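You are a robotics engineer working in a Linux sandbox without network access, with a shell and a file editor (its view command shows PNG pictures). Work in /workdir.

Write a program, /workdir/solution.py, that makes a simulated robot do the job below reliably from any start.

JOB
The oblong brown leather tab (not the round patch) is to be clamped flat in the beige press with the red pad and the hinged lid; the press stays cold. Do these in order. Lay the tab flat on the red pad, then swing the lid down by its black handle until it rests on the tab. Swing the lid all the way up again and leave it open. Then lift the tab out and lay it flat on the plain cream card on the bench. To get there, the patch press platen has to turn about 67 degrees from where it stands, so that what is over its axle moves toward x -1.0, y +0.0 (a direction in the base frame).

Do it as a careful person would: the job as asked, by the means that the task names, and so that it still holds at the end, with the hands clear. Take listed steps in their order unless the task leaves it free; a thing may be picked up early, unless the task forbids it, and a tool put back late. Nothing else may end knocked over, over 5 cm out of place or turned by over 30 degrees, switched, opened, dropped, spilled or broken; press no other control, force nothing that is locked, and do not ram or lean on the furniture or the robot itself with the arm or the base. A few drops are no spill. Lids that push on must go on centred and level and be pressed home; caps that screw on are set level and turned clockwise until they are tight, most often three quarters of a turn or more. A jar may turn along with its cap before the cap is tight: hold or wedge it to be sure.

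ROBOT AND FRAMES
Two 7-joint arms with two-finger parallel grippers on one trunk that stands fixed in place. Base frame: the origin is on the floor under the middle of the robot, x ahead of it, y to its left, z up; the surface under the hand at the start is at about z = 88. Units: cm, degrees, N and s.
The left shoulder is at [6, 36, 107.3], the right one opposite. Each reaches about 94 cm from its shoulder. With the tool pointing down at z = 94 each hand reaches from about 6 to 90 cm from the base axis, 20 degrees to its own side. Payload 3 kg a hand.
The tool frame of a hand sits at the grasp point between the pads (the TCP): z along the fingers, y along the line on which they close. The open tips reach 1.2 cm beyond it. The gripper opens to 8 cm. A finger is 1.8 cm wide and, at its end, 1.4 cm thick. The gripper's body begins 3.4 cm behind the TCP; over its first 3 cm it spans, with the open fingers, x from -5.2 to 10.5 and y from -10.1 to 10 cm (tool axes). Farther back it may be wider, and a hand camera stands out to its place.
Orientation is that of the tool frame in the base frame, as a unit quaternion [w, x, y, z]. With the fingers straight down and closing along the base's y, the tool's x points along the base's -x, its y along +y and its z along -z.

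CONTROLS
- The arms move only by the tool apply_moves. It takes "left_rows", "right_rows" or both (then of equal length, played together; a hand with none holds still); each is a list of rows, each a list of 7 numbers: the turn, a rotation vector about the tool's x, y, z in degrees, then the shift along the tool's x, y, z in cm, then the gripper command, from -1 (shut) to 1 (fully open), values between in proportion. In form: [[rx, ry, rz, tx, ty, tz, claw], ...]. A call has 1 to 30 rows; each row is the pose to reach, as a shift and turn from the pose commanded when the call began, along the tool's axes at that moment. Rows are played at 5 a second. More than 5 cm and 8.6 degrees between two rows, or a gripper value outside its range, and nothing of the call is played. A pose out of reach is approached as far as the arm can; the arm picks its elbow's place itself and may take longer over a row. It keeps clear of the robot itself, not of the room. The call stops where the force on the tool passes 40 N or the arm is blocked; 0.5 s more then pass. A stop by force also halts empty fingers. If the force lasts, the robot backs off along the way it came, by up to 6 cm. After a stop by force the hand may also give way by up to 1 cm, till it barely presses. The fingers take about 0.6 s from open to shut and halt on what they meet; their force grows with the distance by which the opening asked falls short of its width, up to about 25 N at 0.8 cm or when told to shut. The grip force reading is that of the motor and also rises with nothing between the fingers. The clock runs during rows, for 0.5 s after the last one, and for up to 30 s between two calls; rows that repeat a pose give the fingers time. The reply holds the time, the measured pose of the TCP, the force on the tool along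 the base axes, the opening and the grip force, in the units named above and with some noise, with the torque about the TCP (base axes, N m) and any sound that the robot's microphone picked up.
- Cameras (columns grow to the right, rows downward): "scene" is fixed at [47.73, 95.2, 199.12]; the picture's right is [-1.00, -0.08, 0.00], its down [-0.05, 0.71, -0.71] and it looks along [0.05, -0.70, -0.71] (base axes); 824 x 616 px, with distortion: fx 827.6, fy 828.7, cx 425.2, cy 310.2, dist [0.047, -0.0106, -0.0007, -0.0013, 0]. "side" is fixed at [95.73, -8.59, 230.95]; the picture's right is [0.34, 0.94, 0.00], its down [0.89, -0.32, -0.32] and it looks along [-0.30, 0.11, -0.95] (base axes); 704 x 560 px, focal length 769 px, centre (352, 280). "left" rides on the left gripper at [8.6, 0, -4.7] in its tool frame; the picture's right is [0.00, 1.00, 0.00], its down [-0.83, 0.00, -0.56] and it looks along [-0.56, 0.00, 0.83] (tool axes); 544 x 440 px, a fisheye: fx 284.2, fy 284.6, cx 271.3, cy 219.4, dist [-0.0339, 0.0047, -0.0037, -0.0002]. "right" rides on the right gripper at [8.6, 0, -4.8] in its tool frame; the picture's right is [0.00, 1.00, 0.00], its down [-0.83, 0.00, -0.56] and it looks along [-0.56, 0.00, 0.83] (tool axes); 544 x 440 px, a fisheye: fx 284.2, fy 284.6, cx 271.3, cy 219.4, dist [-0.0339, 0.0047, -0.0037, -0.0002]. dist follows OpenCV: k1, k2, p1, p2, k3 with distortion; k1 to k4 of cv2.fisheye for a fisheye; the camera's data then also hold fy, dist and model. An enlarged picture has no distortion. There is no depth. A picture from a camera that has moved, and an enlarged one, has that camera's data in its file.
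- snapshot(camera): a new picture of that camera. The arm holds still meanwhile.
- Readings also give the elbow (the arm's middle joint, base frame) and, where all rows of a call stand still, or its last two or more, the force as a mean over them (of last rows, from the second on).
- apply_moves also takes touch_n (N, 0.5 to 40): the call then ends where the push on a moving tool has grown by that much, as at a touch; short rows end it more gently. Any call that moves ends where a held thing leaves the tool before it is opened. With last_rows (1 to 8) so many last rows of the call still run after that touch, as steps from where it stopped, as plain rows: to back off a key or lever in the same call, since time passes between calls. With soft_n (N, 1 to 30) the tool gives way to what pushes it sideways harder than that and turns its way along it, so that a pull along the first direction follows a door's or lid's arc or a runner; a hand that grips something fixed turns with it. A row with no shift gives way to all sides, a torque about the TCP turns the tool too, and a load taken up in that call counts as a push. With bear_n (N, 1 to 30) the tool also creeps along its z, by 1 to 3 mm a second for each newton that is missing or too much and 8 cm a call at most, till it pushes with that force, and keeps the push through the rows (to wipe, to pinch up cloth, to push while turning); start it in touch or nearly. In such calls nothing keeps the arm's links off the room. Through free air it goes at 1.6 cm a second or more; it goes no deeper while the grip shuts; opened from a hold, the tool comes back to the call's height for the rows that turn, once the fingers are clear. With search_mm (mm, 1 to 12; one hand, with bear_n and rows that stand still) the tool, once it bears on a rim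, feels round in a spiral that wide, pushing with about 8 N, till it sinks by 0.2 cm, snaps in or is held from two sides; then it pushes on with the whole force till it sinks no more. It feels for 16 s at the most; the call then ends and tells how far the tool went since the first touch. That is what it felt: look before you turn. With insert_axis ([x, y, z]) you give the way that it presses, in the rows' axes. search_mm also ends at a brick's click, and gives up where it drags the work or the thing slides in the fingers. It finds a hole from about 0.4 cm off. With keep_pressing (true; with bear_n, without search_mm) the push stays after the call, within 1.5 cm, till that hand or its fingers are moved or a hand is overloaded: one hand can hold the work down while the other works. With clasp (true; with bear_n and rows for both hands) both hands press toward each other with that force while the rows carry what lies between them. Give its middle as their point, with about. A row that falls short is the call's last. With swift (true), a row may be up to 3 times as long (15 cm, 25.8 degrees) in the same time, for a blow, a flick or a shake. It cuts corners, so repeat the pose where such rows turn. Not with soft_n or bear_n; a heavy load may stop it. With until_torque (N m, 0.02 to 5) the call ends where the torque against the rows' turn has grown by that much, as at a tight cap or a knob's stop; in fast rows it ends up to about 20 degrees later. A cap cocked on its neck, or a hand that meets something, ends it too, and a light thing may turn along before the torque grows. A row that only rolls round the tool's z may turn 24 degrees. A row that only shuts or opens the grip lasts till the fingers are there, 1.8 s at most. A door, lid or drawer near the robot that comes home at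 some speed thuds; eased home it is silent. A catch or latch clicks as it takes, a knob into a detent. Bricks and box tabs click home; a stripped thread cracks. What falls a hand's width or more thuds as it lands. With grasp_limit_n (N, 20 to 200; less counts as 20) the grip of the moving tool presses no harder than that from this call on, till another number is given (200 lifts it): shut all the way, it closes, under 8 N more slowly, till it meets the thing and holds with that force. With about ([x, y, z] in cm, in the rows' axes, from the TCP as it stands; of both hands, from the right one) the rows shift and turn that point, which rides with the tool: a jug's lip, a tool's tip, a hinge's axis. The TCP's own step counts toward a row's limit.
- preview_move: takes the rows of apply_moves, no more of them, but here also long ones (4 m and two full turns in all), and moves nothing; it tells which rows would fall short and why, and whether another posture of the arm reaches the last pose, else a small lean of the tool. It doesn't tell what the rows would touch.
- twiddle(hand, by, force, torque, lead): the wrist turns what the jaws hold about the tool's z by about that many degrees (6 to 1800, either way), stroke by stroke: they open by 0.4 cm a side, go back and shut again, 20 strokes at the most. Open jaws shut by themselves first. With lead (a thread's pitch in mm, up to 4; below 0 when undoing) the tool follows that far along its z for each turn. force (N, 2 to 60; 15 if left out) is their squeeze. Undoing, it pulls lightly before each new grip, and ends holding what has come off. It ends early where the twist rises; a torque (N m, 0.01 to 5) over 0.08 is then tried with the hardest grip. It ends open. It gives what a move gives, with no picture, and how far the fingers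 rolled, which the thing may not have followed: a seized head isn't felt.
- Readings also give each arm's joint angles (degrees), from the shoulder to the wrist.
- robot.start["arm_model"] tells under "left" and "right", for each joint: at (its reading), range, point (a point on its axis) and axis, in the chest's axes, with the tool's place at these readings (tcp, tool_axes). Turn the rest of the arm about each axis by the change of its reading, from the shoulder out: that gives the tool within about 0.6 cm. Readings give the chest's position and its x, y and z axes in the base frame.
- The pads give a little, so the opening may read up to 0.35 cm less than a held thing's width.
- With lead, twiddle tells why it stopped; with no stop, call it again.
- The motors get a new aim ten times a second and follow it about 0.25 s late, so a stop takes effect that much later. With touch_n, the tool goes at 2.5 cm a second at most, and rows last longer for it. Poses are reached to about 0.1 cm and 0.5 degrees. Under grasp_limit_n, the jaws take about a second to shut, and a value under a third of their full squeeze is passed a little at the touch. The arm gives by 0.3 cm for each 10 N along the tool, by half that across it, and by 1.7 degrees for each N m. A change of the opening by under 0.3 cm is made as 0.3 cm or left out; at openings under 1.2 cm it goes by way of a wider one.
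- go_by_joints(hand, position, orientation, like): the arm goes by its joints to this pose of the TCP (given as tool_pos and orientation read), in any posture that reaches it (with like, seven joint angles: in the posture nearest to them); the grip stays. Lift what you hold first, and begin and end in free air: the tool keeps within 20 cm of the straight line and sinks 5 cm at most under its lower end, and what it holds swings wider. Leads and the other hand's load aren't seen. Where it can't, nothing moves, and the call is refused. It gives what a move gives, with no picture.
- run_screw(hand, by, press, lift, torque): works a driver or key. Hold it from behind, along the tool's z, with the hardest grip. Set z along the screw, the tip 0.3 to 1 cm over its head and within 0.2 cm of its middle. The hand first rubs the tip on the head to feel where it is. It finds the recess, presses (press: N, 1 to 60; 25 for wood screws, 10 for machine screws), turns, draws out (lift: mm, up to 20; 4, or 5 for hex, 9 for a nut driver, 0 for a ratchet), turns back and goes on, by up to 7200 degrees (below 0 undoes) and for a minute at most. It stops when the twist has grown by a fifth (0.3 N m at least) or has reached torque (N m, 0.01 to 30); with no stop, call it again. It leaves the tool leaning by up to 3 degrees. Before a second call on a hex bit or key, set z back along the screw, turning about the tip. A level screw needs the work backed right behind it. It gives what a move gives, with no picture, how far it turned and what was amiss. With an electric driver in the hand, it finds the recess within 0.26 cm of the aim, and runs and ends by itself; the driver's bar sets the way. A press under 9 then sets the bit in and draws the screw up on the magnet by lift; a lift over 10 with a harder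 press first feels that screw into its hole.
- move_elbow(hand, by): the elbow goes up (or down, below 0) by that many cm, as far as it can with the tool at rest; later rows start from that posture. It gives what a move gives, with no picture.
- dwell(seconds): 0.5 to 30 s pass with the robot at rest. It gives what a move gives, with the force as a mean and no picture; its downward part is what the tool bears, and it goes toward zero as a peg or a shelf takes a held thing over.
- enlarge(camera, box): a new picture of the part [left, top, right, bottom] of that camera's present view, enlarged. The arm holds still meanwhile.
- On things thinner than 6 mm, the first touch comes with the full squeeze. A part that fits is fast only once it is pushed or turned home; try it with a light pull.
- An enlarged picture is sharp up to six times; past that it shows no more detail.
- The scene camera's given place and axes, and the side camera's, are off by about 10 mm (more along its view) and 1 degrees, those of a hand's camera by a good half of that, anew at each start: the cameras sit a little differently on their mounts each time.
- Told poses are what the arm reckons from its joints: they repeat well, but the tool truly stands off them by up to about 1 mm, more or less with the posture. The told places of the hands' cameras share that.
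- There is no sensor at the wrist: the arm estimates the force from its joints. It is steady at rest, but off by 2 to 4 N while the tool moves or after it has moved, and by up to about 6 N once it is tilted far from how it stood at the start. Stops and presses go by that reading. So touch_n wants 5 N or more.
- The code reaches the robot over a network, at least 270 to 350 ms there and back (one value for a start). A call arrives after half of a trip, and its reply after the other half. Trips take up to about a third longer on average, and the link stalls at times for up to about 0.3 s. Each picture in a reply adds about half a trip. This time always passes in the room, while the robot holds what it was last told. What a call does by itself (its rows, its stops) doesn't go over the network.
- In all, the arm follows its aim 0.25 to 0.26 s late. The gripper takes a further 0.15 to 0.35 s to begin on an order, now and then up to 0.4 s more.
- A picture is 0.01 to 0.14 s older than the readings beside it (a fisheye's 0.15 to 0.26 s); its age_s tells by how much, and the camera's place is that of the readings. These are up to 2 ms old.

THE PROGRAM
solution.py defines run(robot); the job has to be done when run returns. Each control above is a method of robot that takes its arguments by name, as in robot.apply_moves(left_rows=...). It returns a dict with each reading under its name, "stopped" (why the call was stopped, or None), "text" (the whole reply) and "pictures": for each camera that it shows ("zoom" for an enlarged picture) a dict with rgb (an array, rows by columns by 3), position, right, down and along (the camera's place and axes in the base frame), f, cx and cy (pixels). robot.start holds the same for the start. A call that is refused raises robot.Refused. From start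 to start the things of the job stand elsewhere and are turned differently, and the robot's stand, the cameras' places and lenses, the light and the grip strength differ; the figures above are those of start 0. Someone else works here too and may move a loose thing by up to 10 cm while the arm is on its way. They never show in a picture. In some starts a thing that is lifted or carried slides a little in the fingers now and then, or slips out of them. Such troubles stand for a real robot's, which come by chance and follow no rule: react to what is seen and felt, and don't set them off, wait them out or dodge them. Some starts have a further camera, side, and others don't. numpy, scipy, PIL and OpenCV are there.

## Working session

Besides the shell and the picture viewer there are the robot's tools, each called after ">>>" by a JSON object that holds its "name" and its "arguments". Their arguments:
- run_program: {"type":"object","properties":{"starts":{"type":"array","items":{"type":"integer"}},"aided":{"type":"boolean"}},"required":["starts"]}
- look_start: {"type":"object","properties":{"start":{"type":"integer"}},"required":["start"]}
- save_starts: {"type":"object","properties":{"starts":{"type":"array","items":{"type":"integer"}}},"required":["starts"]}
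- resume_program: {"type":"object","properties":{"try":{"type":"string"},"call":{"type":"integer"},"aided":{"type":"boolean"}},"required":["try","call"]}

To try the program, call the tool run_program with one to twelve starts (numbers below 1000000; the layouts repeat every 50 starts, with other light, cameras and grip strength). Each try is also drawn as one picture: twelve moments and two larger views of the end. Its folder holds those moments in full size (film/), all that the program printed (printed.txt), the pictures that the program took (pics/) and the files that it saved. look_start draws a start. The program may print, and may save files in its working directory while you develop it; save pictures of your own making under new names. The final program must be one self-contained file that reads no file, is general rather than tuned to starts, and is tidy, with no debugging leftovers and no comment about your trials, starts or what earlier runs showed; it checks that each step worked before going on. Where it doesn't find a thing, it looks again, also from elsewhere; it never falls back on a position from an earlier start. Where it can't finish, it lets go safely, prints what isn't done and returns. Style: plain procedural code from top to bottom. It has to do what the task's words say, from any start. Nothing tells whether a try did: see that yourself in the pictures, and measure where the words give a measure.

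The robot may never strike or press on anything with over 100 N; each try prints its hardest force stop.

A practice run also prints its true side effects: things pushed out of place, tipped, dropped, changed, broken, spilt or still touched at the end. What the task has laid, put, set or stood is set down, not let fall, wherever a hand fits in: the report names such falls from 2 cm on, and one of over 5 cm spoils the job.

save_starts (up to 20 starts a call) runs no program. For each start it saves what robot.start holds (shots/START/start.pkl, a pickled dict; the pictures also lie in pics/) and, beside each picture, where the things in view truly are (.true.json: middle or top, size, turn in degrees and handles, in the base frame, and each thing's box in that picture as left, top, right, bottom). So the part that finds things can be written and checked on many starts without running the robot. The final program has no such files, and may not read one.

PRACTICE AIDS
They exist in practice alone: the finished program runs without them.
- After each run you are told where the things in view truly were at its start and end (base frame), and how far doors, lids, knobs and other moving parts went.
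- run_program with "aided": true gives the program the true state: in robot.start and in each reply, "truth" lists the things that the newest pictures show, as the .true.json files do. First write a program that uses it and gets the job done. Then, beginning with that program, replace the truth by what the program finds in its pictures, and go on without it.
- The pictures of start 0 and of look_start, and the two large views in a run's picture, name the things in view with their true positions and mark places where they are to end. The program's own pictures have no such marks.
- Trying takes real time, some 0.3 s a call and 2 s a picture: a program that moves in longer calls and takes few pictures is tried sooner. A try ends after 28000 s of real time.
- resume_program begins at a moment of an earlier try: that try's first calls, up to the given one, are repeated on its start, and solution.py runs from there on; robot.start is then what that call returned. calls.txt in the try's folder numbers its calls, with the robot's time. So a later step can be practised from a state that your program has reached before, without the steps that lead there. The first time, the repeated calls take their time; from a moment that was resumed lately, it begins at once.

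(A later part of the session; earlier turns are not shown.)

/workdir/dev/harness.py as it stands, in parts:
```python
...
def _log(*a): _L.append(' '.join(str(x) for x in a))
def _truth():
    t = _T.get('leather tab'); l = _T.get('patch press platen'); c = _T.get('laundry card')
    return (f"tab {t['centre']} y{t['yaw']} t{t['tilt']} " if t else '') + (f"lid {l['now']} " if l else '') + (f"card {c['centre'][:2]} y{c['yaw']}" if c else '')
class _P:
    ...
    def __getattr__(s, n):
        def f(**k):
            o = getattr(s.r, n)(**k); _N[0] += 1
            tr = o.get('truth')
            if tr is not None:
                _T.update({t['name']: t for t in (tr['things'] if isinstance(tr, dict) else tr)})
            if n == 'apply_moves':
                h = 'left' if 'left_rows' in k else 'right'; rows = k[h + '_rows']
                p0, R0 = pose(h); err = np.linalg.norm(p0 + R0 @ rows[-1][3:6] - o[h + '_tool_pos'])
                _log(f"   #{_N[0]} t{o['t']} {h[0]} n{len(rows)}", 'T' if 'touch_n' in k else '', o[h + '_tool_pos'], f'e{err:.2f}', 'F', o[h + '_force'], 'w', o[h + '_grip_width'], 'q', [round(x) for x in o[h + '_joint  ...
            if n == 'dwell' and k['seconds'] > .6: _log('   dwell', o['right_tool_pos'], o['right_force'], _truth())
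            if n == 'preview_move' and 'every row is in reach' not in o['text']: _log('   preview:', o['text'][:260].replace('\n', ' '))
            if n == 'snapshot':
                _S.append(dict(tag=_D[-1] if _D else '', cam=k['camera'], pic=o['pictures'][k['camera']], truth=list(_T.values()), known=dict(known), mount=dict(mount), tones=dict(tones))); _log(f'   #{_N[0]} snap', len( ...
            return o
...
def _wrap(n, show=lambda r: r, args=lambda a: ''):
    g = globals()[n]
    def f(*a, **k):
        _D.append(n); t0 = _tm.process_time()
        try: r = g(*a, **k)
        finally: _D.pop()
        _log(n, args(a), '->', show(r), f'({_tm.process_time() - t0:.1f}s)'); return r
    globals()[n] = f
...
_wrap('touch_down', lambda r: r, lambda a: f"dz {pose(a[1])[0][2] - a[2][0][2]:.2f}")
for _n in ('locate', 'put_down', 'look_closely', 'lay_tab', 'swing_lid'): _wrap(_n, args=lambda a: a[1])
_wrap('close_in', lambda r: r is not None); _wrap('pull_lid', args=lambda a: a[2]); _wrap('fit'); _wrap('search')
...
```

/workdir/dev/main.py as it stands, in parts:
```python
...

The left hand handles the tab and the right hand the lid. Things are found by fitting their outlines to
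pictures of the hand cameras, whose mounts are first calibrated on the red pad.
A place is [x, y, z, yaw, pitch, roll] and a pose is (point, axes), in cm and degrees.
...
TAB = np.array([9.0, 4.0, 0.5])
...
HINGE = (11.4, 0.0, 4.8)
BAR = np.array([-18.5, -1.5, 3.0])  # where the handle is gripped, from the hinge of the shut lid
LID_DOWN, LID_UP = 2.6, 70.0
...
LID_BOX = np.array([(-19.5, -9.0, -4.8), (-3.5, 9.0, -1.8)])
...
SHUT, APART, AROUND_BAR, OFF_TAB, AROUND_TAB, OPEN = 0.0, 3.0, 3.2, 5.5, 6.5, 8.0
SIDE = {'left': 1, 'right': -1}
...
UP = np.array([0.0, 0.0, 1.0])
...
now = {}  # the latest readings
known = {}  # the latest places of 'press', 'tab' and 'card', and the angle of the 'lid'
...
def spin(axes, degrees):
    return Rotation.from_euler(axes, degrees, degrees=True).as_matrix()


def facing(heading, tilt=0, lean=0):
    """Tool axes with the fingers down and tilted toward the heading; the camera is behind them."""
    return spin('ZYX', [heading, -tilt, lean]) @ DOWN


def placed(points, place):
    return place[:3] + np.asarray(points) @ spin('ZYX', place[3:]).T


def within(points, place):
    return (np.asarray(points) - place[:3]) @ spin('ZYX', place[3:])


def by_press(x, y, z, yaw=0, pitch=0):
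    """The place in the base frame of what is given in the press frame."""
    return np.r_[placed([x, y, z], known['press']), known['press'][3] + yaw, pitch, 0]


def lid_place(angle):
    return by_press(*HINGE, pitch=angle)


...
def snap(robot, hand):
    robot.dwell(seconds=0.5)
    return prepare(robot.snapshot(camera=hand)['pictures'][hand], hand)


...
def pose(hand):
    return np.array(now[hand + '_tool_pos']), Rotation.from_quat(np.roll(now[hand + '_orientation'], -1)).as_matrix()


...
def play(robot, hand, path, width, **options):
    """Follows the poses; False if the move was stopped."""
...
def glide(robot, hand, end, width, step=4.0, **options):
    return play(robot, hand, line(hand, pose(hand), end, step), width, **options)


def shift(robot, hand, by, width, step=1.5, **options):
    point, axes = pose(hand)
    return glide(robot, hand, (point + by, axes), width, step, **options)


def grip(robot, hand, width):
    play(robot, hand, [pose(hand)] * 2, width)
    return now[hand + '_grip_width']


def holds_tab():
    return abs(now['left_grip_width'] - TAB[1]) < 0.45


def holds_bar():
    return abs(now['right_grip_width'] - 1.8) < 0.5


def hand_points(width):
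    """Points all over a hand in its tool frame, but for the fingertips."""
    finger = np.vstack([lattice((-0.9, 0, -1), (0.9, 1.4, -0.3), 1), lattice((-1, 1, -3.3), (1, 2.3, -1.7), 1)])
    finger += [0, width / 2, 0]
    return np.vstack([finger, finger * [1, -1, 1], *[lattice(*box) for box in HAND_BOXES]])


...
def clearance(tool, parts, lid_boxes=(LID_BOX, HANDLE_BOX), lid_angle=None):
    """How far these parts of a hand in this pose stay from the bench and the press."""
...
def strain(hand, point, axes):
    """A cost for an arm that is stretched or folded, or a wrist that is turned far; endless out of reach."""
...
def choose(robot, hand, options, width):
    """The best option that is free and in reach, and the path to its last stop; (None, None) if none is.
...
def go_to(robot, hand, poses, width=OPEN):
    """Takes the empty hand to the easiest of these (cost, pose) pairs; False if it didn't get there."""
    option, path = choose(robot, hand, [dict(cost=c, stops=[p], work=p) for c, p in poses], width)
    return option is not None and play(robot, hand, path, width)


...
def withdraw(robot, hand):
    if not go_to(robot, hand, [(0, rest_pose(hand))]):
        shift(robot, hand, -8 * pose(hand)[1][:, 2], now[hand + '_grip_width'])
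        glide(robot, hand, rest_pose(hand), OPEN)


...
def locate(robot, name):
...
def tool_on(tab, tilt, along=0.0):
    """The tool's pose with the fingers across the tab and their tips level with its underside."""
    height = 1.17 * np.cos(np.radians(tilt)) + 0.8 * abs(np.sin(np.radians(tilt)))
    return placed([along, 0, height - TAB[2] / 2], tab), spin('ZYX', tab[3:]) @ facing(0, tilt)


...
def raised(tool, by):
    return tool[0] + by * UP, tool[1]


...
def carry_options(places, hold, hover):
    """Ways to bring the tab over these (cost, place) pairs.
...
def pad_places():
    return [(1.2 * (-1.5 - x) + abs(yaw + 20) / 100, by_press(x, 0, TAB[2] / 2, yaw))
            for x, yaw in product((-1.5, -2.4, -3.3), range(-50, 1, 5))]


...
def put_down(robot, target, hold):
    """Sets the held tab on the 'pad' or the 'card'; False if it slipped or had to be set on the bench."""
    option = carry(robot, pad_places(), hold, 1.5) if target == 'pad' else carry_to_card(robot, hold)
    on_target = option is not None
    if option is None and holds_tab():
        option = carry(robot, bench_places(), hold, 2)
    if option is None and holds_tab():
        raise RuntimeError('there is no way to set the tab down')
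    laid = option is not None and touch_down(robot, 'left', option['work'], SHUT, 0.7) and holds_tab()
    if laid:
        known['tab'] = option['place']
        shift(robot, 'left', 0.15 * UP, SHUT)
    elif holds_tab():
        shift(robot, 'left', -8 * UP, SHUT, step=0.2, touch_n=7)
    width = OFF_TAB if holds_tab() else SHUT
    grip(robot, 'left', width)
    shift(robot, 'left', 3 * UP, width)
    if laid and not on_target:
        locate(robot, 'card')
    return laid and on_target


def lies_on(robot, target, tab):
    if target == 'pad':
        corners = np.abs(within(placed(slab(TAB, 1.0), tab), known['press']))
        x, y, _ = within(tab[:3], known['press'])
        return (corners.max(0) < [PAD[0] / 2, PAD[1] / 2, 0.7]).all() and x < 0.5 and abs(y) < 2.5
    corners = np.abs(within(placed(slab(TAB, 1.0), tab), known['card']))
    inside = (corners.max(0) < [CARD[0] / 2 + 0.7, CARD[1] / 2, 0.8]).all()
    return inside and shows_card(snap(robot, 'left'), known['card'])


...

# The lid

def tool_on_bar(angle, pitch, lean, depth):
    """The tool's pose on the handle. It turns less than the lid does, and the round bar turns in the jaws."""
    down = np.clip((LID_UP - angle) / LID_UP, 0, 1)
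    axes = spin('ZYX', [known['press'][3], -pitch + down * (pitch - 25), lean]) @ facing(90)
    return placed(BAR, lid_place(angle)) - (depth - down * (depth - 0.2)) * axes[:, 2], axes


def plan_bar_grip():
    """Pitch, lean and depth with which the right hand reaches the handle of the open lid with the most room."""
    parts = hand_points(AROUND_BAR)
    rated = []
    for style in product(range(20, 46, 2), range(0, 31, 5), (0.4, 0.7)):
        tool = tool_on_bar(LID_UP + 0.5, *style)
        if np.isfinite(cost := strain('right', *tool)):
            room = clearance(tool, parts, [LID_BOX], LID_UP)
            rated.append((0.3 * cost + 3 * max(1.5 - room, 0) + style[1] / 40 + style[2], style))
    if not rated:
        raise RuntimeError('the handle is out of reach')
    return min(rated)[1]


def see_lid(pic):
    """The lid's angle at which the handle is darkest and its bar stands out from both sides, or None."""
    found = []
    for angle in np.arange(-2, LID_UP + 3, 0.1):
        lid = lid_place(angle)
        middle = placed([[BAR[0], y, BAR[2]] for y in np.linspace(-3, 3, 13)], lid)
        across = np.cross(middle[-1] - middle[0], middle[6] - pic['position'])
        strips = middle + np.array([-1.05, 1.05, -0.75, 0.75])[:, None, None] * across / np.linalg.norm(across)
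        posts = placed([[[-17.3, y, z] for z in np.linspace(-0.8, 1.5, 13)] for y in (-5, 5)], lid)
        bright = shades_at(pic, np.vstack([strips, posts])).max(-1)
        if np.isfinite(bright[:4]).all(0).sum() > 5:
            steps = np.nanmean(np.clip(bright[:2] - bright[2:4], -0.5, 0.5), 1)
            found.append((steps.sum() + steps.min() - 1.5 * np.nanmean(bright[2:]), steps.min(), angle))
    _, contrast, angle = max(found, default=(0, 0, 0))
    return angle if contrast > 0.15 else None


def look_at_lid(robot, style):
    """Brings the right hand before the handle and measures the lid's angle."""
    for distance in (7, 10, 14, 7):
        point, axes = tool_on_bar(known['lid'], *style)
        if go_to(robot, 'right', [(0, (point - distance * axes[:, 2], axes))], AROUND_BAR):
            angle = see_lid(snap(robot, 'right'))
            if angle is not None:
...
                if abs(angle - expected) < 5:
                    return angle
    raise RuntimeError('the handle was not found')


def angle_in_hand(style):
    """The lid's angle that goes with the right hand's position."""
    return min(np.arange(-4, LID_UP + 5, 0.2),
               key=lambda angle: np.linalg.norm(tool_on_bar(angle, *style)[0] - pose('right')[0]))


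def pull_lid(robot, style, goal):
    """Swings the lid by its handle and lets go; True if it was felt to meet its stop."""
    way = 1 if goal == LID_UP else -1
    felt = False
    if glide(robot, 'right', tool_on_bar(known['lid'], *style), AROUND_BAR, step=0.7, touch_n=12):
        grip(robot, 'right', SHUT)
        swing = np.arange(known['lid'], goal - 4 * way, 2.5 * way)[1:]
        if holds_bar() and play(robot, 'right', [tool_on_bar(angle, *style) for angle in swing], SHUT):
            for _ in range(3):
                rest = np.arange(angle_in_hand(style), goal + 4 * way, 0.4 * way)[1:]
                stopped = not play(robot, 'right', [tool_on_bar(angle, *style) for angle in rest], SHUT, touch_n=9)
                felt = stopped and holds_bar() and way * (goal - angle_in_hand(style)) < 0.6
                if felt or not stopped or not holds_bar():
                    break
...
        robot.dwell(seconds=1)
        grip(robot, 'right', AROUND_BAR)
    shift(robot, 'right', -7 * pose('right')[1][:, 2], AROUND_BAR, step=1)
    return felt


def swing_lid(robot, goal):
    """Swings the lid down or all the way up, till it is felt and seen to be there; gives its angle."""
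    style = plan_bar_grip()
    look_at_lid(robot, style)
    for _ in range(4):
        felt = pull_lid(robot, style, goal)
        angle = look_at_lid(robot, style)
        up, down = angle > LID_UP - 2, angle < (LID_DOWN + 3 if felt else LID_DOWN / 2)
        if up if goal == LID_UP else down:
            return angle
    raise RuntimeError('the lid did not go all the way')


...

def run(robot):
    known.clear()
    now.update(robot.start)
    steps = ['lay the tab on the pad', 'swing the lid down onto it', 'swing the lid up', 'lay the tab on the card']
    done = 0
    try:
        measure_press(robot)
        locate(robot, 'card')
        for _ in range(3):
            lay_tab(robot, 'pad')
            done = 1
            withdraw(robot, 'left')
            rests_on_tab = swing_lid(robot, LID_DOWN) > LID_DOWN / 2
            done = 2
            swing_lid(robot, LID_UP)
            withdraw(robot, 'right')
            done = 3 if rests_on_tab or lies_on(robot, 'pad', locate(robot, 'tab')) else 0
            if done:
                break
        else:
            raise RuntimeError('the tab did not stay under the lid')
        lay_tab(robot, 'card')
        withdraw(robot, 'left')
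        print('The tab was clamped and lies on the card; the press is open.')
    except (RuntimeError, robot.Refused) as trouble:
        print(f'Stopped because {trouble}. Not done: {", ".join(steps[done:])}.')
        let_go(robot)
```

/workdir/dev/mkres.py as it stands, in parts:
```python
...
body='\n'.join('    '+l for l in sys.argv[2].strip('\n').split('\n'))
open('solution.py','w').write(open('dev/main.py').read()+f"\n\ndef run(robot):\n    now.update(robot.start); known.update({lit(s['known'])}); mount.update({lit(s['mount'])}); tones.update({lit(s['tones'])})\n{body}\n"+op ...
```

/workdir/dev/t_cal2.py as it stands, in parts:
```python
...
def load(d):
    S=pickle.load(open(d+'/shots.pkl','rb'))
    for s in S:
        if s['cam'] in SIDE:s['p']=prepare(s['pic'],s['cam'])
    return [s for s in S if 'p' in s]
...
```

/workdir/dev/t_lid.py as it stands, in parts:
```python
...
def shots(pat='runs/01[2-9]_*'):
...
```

```bash
cd /workdir && python3 - <<'E'
import glob,pickle,json,collections,numpy as np
c=collections.Counter();P=collections.Counter();F=[]
for f in glob.glob('shots/*/start.pkl'):
    s=pickle.load(open(f,'rb'))
    c[(s['pictures']['left'].get('model'),s['pictures']['right'].get('model'),s['pictures']['left']['rgb'].shape)]+=1
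    F.append([s['pictures']['left']['f'],*s['left_tool_pos'],*s['right_tool_pos']])
    t=json.load(open(glob.glob(f[:-9]+'pics/*scene*.true.json')[0]))
    t=t['things'] if isinstance(t,dict) else t
    for x in t:
        if x['name']=='patch press pad':P[(tuple(np.round(x.get('top',x.get('centre'))).tolist()),x.get('yaw'))]+=1
print(c);print(np.min(F,0),np.max(F,0));print(sorted(P.items()))
c=collections.Counter()
for f in glob.glob('runs/02[12]_*/shots.pkl'):
    S=pickle.load(open(f,'rb'));c[tuple(sorted({(s['pic'].get('model'),s['pic']['rgb'].shape,round(s['pic']['f'])) for s in S}))]+=1
print(c)
E
cat dev/t_lid3.py | head -40
```

```text
Counter({('fisheye', 'fisheye', (440, 544, 3)): 50})
[284.2   30.57   5.49 135.57  30.76 -35.19 135.4 ] [284.2   53.32  33.62 146.24  55.43  -7.9  145.95]
[(((77.0, -18.0, 93.0), -90.0), 4), (((77.0, -13.0, 93.0), -90.0), 6), (((77.0, -8.0, 93.0), -90.0), 22), (((77.0, -3.0, 93.0), -90.0), 7), (((77.0, 2.0, 93.0), -90.0), 2), (((82.0, -13.0, 93.0), -90.0), 1), (((82.0, -8.0, 93.0), -90.0), 4), (((82.0, -3.0, 93.0), -90.0), 4)]
Counter({(('fisheye', (440, 544, 3), 284),): 22})
from t_lid import *
import time
for s in shots(*sys.argv[1:]):
    p=use(s);t0=time.time();a=see_lid(p);print(s['id'],s['true'],None if a is None else round(a-s['true'],1),round(time.time()-t0,2),end=' | ')
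```

```bash
cd /workdir && cat > dev/t_ext.py <<'E'
import sys;sys.path.insert(0,'dev')
import numpy as np, main as M
from main import *
def setpose(h,p,a):
    now[h+'_tool_pos']=p;now[h+'_orientation']=np.roll(Rotation.from_matrix(a).as_quat(),1)
M.in_reach=lambda *a:True
for px in (67,72,77,82,87):
    for py in (12,7,2,-8,-13,-18,-23,-28):
        known.update(press=np.array([px,py,93.2,0,0,0.]),lid=70,card=np.array([50,40,88.05,0,0,0.]))
        tab=known['tab']=by_press(-28,10,-4.95,0)
        setpose('left',*raised(tool_on(tab,27),1.5))
        o,_=choose(None,'left',carry_options(pad_places(),(27,0),1.5),4.0)
        try:st=plan_bar_grip();st=(st,round(strain('right',*tool_on_bar(70.5,*st)),1),round(clearance(tool_on_bar(70.5,*st),hand_points(AROUND_BAR),[LID_BOX],70),1),round(strain('right',*tool_on_bar(0,*st)),1))
        except RuntimeError:st=None
        print(px,py,None if o is None else (np.round(within(o['place'][:3],known['press']),1)[0],o['place'][3]),st)
E
python3 dev/t_ext.py | sed 's/np.float64//g'
```

```text
67 12 ((-1.5), (-20.0)) ((20, 15, 0.7), (0.7), (1.5), (0.1))
67 7 ((-1.5), (-20.0)) ((20, 0, 0.4), (0.7), (1.5), (0.1))
67 2 ((-1.5), (-20.0)) ((20, 0, 0.4), (0.1), (1.5), (0.1))
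67 -8 ((-1.5), (-20.0)) ((20, 0, 0.4), (0.1), (1.5), (0.1))
67 -13 ((-1.5), (-20.0)) ((20, 0, 0.4), (0.2), (1.5), (0.1))
67 -18 ((-1.5), (-20.0)) ((20, 0, 0.4), (0.2), (1.5), (0.2))
67 -23 ((-1.5), (-20.0)) ((20, 0, 0.4), (0.2), (1.5), (0.2))
67 -28 ((-1.5), (-20.0)) ((20, 0, 0.4), (0.2), (1.5), (0.2))
72 12 ((-1.5), (-20.0)) ((24, 30, 0.7), (0.9), (1.0), (0.1))
72 7 ((-1.5), (-20.0)) ((22, 20, 0.7), (0.8), (1.2), (0.1))
72 2 ((-1.5), (-20.0)) ((22, 5, 0.7), (0.8), (1.5), (0.1))
72 -8 ((-1.5), (-20.0)) ((20, 0, 0.4), (0.2), (1.5), (0.1))
72 -13 ((-1.5), (-20.0)) ((20, 0, 0.4), (0.2), (1.5), (0.1))
72 -18 ((-1.5), (-20.0)) ((20, 0, 0.4), (0.2), (1.5), (0.2))
72 -23 ((-1.5), (-20.0)) ((20, 0, 0.4), (0.2), (1.5), (0.2))
72 -28 None ((20, 0, 0.4), (0.2), (1.5), (0.2))
77 12 ((-1.5), (-20.0)) ((44, 30, 0.7), (0.9), (-1.0), (0.1))
77 7 ((-1.5), (-20.0)) ((38, 15, 0.7), (0.9), (0.1), (0.1))
77 2 ((-1.5), (-20.0)) ((28, 20, 0.7), (1.0), (0.9), (0.1))
77 -8 ((-1.5), (-20.0)) ((20, 15, 0.7), (0.9), (1.5), (0.2))
77 -13 ((-1.5), (-20.0)) ((20, 0, 0.4), (1.0), (1.5), (0.2))
77 -18 ((-1.5), (-20.0)) ((20, 0, 0.4), (0.6), (1.5), (0.2))
77 -23 None ((20, 0, 0.4), (0.4), (1.5), (0.2))
77 -28 None ((20, 0, 0.4), (0.2), (1.5), (0.2))
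82 12 ((-1.5), (-20.0)) None
82 7 ((-1.5), (-20.0)) None
82 2 ((-1.5), (-20.0)) None
82 -8 ((-1.5), (-25.0)) ((36, 10, 0.7), (0.9), (0.6), (0.2))
82 -13 ((-2.4), (-25.0)) ((34, 0, 0.4), (0.9), (0.7), (0.2))
82 -18 None ((30, 0, 0.7), (0.9), (1.0), (0.2))
82 -23 None ((28, 0, 0.7), (0.9), (1.1), (0.2))
82 -28 None ((26, 0, 0.7), (0.9), (1.3), (0.2))
87 12 ((-1.5), (-20.0)) None
87 7 ((-1.5), (-20.0)) None
87 2 ((-1.5), (-20.0)) None
87 -8 None None
87 -13 None None
87 -18 None ((44, 10, 0.7), (1.0), (-0.3), (0.2))
87 -23 None ((44, 0, 0.7), (0.9), (0.0), (0.2))
87 -28 None ((40, 5, 0.7), (1.0), (0.2), (0.2))
```

```bash
cd /workdir && cat > /tmp/t.py <<'E'
import sys;sys.path.insert(0,'dev')
import numpy as np, main as M
from main import *
def setpose(h,p,a):
    now[h+'_tool_pos']=p;now[h+'_orientation']=np.roll(Rotation.from_matrix(a).as_quat(),1)
M.in_reach=lambda *a:True
for by in (-1.5,-2.5,-3):
  M.BAR[1]=by
  for px,py in ((82,-2.9),(82,-2.1),(82,2.1),(77,2.1),(77,7.1)):
    known.update(press=np.array([px,py,93.2,0,0,0.]),lid=70,card=np.array([50,40,88.05,0,0,0.]))
    try:st=plan_bar_grip();st=(st,round(strain('right',*tool_on_bar(70.5,*st)),1),round(clearance(tool_on_bar(70.5,*st),hand_points(AROUND_BAR),[LID_BOX],70),2))
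    except RuntimeError:st=None
    print(by,px,py,st)
for px,py in ((82,-12.9),(82,-17.9),(77,-17.9),(77,-22.9)):
    known.update(press=np.array([px,py,93.2,0,0,0.]))
    tab=known['tab']=by_press(-28,10,-4.95,0)
    for hold in ((27,0),(27,-2.4),(27,2.4),(20,0)):
        setpose('left',*raised(tool_on(tab,27),1.5))
        pl=[(1.2 * (-1.5 - x) + abs(yaw + 20) / 100+y, by_press(x, y, TAB[2] / 2, yaw)) for x, y,yaw in product((-1.5, -2.4, -3.3),(0,1.5,3), range(-50, 1, 5))]
        o,_=choose(None,'left',carry_options(pl,hold,1.5),4.0)
        print(px,py,hold,None if o is None else (np.round(within(o['place'][:3],known['press']),1),o['place'][3],round(strain('left',*o['work']),2)))
E
python3 /tmp/t.py | sed 's/np.float64//g'; grep -h "plan_bar" runs/0[12][0-9]_*/log.txt | cut -c1-32 | sort | uniq -c
```

```text
-1.5 82 -2.9 ((42, 10, 0.7), (0.9), (-0.04))
-1.5 82 -2.1 ((44, 10, 0.7), (0.8), (-0.3))
-1.5 82 2.1 None
-1.5 77 2.1 ((30, 15, 0.7), (0.9), (0.83))
-1.5 77 7.1 ((38, 15, 0.7), (0.9), (0.07))
-2.5 82 -2.9 ((44, 0, 0.7), (0.9), (0.04))
-2.5 82 -2.1 ((42, 10, 0.7), (0.9), (-0.04))
-2.5 82 2.1 ((44, 25, 0.7), (1.0), (-0.87))
-2.5 77 2.1 ((32, 10, 0.4), (0.8), (0.72))
-2.5 77 7.1 ((34, 20, 0.7), (1.0), (0.32))
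-3 82 -2.9 ((44, 0, 0.7), (0.8), (0.04))
-3 82 -2.1 ((44, 0, 0.7), (0.9), (0.04))
-3 82 2.1 ((44, 20, 0.7), (1.0), (-0.74))
-3 77 2.1 ((28, 15, 0.7), (0.9), (0.94))
-3 77 7.1 ((36, 15, 0.7), (0.9), (0.34))
82 -12.9 (27, 0) (array([-2.4,  0. ,  0.2]), (-25.0), (0.91))
82 -12.9 (27, -2.4) (array([-1.5,  0. ,  0.2]), (-20.0), (0.51))
82 -12.9 (27, 2.4) (array([-3.3,  3. ,  0.2]), (-20.0), (0.95))
82 -12.9 (20, 0) (array([-2.4,  3. ,  0.2]), (-30.0), (0.96))
82 -17.9 (27, 0) (array([-3.3,  3. ,  0.2]), (-35.0), (0.96))
82 -17.9 (27, -2.4) (array([-1.5,  1.5,  0.2]), (-30.0), (0.98))
82 -17.9 (27, 2.4) None
82 -17.9 (20, 0) None
77 -17.9 (27, 0) (array([-1.5,  0. ,  0.2]), (-20.0), (0.93))
77 -17.9 (27, -2.4) (array([-1.5,  0. ,  0.2]), (-20.0), (0.29))
77 -17.9 (27, 2.4) (array([-3.3,  1.5,  0.2]), (-25.0), (0.84))
77 -17.9 (20, 0) (array([-3.3,  0. ,  0.2]), (-30.0), (0.95))
77 -22.9 (27, 0) (array([-3.3,  1.5,  0.2]), (-40.0), (0.96))
77 -22.9 (27, -2.4) (array([-1.5,  0. ,  0.2]), (-35.0), (0.99))
77 -22.9 (27, 2.4) None
77 -22.9 (20, 0) None
      8 plan_bar_grip  -> (20, 0, 0.4) (
     33 plan_bar_grip  -> (20, 15, 0.7) 
     11 plan_bar_grip  -> (22, 0, 0.7) (
      8 plan_bar_grip  -> (22, 10, 0.7) 
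      2 plan_bar_grip  -> (24, 20, 0.7) 
      6 plan_bar_grip  -> (26, 10, 0.7) 
      6 plan_bar_grip  -> (28, 5, 0.7) (
      2 plan_bar_grip  -> (30, 20, 0.7) 
      2 plan_bar_grip  -> (34, 0, 0.4) (
      6 plan_bar_grip  -> (36, 10, 0.7) 
      8 plan_bar_grip  -> (42, 10, 0.7) 
```

```bash
cd /workdir && cp dev/main.py dev/main_v3.py && python3 - <<'E'
s=open('dev/main.py').read()
def rep(a,b,n=1):
    global s
    assert s.count(a)==n,(a,s.count(a))
    s=s.replace(a,b)
rep("The left hand handles the tab and the right hand the lid. Things are found by fitting their outlines to\npictures of the hand cameras, whose mounts are first calibrated on the red pad.",
    "The left hand handles the tab, and the hand that reaches the lid better works the lid. Things are found by\nfitting their outlines to pictures of the hand cameras, whose mounts are first calibrated on the red pad.")
rep("BAR = np.array([-18.5, -1.5, 3.0])  # where the handle is gripped, from the hinge of the shut lid",
    "BAR = np.array([-18.5, 1.5, 3.0])  # where the left hand grips the handle, from the hinge of the shut lid")
rep("""def holds_bar():
    return abs(now['right_grip_width'] - 1.8) < 0.5""","""def holds_bar(hand):
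    return abs(now[hand + '_grip_width'] - 1.8) < 0.5""")
rep("""    return [(1.2 * (-1.5 - x) + abs(yaw + 20) / 100, by_press(x, 0, TAB[2] / 2, yaw))
            for x, yaw in product((-1.5, -2.4, -3.3), range(-50, 1, 5))]""",
"""    return [(1.2 * (-1.5 - x) + 2 * y + abs(yaw + 20) / 100, by_press(x, y, TAB[2] / 2, yaw))
            for x, y, yaw in product((-1.5, -2.4, -3.3), (0, 1.5, 3), range(-50, 1, 5))]""")
rep("x < 0.5 and abs(y) < 2.5","x < 0.5 and -2.5 < y < 3.7")
a=s.index("# The lid\n");b=s.index("def see_lid(")
s=s[:a]+'''# The lid

def tool_on_bar(angle, hand, pitch, lean, depth):
    """The tool's pose on the handle. It turns less than the lid does, and the round bar turns in the jaws."""
    side, down = SIDE[hand], np.clip((LID_UP - angle) / LID_UP, 0, 1)
    axes = spin('ZYX', [known['press'][3], -pitch + down * (pitch - 25), -lean * side]) @ facing(-90 * side)
    return placed(BAR * [1, side, 1], lid_place(angle)) - (depth - down * (depth - 0.2)) * axes[:, 2], axes


def plan_bar_grip():
    """The style (hand, pitch, lean, depth) that reaches the handle of the open lid with the most room."""
    parts = hand_points(AROUND_BAR)
    rated = []
    for style in product(SIDE, range(20, 46, 2), range(0, 31, 5), (0.4, 0.7)):
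        hand, _, lean, depth = style
        tool = tool_on_bar(LID_UP + 0.5, *style)
        if np.isfinite(cost := strain(hand, *tool)):
            room = clearance(tool, parts, [LID_BOX], LID_UP)
            rated.append((0.3 * cost + 3 * max(1.5 - room, 0) + lean / 40 + depth, style))
    if not rated:
        raise RuntimeError('the handle is out of reach')
    return min(rated)[1]


'''+s[b:]
a=s.index("def look_at_lid(");b=s.index("def run(robot)")
s=s[:a]+'''def look_at_lid(robot, style):
    """Brings the hand before the handle and measures the lid's angle."""
    hand = style[0]
    for distance in (7, 10, 14, 7):
        point, axes = tool_on_bar(known['lid'], *style)
        if go_to(robot, hand, [(0, (point - distance * axes[:, 2], axes))], AROUND_BAR):
            angle = see_lid(snap(robot, hand))
            if angle is not None:
                expected, known['lid'] = known['lid'], float(np.clip(angle, 0, LID_UP))
                if abs(angle - expected) < 5:
                    return angle
    raise RuntimeError('the handle was not found')


def angle_in_hand(style):
    """The lid's angle that goes with the hand's position."""
    point, _ = pose(style[0])
    return min(np.arange(-4, LID_UP + 5, 0.2), key=lambda angle: np.linalg.norm(tool_on_bar(angle, *style)[0] - point))


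def pull_lid(robot, style, goal):
    """Swings the lid by its handle and lets go; True if it was felt to meet its stop."""
    hand, way = style[0], 1 if goal == LID_UP else -1
    felt = False
    if glide(robot, hand, tool_on_bar(known['lid'], *style), AROUND_BAR, step=0.7, touch_n=12):
        grip(robot, hand, SHUT)
        swing = np.arange(known['lid'], goal - 4 * way, 2.5 * way)[1:]
        if holds_bar(hand) and play(robot, hand, [tool_on_bar(angle, *style) for angle in swing], SHUT):
            for _ in range(3):
                rest = np.arange(angle_in_hand(style), goal + 4 * way, 0.4 * way)[1:]
                stopped = not play(robot, hand, [tool_on_bar(angle, *style) for angle in rest], SHUT, touch_n=9)
                felt = stopped and holds_bar(hand) and way * (goal - angle_in_hand(style)) < 0.6
                if felt or not stopped or not holds_bar(hand):
                    break
        known['lid'] = float(np.clip(angle_in_hand(style), 0, LID_UP))
        robot.dwell(seconds=1)
        grip(robot, hand, AROUND_BAR)
    shift(robot, hand, -7 * pose(hand)[1][:, 2], AROUND_BAR, step=1)
    return felt


def swing_lid(robot, style, goal):
    """Swings the lid down or all the way up, till it is felt and seen to be there; gives its angle."""
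    look_at_lid(robot, style)
    for _ in range(4):
        felt = pull_lid(robot, style, goal)
        angle = look_at_lid(robot, style)
        up, down = angle > LID_UP - 2, angle < (LID_DOWN + 3 if felt else LID_DOWN / 2)
        if up if goal == LID_UP else down:
            return angle
    raise RuntimeError('the lid did not go all the way')


# The job

def let_go(robot):
    """Sets down what is still held and takes the hands away."""
    if holds_tab():
        shift(robot, 'left', -25 * UP, SHUT, step=0.2, touch_n=7)
        grip(robot, 'left', OFF_TAB)
        shift(robot, 'left', 3 * UP, OFF_TAB)
    for hand in ('right', 'left'):
        if holds_bar(hand):
            grip(robot, hand, AROUND_BAR)
            shift(robot, hand, -7 * pose(hand)[1][:, 2], AROUND_BAR)
        if 'press' in known:
            withdraw(robot, hand)


'''+s[b:]
rep("""        locate(robot, 'card')
        for _ in range(3):""","""        style = plan_bar_grip()
        locate(robot, 'card')
        for _ in range(3):""")
rep("swing_lid(robot, LID_DOWN) >","swing_lid(robot, style, LID_DOWN) >")
rep("""            swing_lid(robot, LID_UP)
            withdraw(robot, 'right')""","""            swing_lid(robot, style, LID_UP)
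            withdraw(robot, style[0])""")
open('dev/main.py','w').write(s)
h=open('dev/harness.py').read()
h=h.replace("for _n in ('locate', 'put_down', 'look_closely', 'lay_tab', 'swing_lid'): _wrap(_n, args=lambda a: a[1])","for _n in ('locate', 'put_down', 'look_closely', 'lay_tab'): _wrap(_n, args=lambda a: a[1])\n_wrap('swing_lid', args=lambda a: a[2])")
h=h.replace("_log('   dwell', o['right_tool_pos'], o['right_force'], _truth())","_log('   dwell', o['right_tool_pos'], o['right_force'], o['left_force'], _truth())")
open('dev/harness.py','w').write(h)
t=open('dev/t_ext.py').read()
t=t.replace("strain('right'","strain(st[0]").replace("(67,72,77,82,87)","(77,82)").replace("(12,7,2,-8,-13,-18,-23,-28)","(7.1,2.1,-2.9,-7.9,-12.9,-17.9,-22.9)").replace("1)[0],o['place']","1)[:2],o['place']")
open('dev/t_ext.py','w').write(t)
E
python3 dev/t_ext.py | sed 's/np.float64//g'; awk 'length>120' dev/main.py; cat dev/main.py dev/harness.py > solution.py
python3 - <<'E'
import glob,json
for f in sorted(glob.glob('/workdir/shots/*/start.pkl'),key=lambda f:int(f.split('/')[-2])):
    t=json.load(open(glob.glob(f[:-9]+'pics/*scene*.true.json')[0]));t=t['things'] if isinstance(t,dict) else t
    for x in t:
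        if x['name']=='patch press pad':
            p=[round(v) for v in x.get('top',x.get('centre'))[:2]]
            if p!=[77,-8]:print(f.split('/')[-2],p,end='; ')
E
```

```text
77 7.1 (array([-1.5,  0. ]), (-20.0)) (('left', 22, 10, 0.7), (0.9), (1.4), (0.2))
77 2.1 (array([-1.5,  0. ]), (-20.0)) (('left', 24, 20, 0.7), (0.9), (1.1), (0.2))
77 -2.9 (array([-1.5,  0. ]), (-20.0)) (('right', 26, 10, 0.7), (0.9), (1.1), (0.1))
77 -7.9 (array([-1.5,  0. ]), (-20.0)) (('right', 20, 15, 0.7), (0.9), (1.5), (0.2))
77 -12.9 (array([-1.5,  0. ]), (-20.0)) (('right', 22, 0, 0.7), (0.7), (1.6), (0.2))
77 -17.9 (array([-1.5,  0. ]), (-20.0)) (('right', 20, 0, 0.4), (0.6), (1.5), (0.2))
77 -22.9 (array([-3.3,  1.5]), (-40.0)) (('right', 20, 0, 0.4), (0.4), (1.5), (0.2))
82 7.1 (array([-1.5,  0. ]), (-20.0)) (('left', 36, 10, 0.7), (1.0), (0.6), (0.2))
82 2.1 (array([-1.5,  0. ]), (-20.0)) (('left', 44, 10, 0.7), (0.8), (-0.3), (0.1))
82 -2.9 (array([-1.5,  0. ]), (-20.0)) (('right', 42, 10, 0.7), (0.9), (-0.0), (0.1))
82 -7.9 (array([-1.5,  0. ]), (-20.0)) (('right', 36, 10, 0.7), (0.9), (0.6), (0.2))
82 -12.9 (array([-2.4,  0. ]), (-25.0)) (('right', 34, 0, 0.4), (0.9), (0.7), (0.2))
82 -17.9 (array([-3.3,  3. ]), (-35.0)) (('right', 30, 0, 0.7), (0.9), (1.0), (0.2))
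82 -22.9 None (('right', 28, 0, 0.7), (0.9), (1.1), (0.2))
0 [82, -3]; 1 [77, -3]; 3 [82, -3]; 4 [77, -18]; 8 [77, 2]; 9 [77, -3]; 11 [77, -13]; 12 [82, -8]; 14 [82, -3]; 17 [77, -13]; 19 [77, -13]; 20 [77, -13]; 23 [77, -3]; 26 [77, -3]; 27 [82, -8]; 28 [77, -18]; 29 [82, -13]; 30 [82, -3]; 32 [77, -13]; 34 [77, -3]; 36 [82, -8]; 37 [77, -3]; 41 [82, -8]; 44 [77, 2]; 45 [77, -18]; 46 [77, -3]; 48 [77, -13]; 49 [77, -18]; 
```

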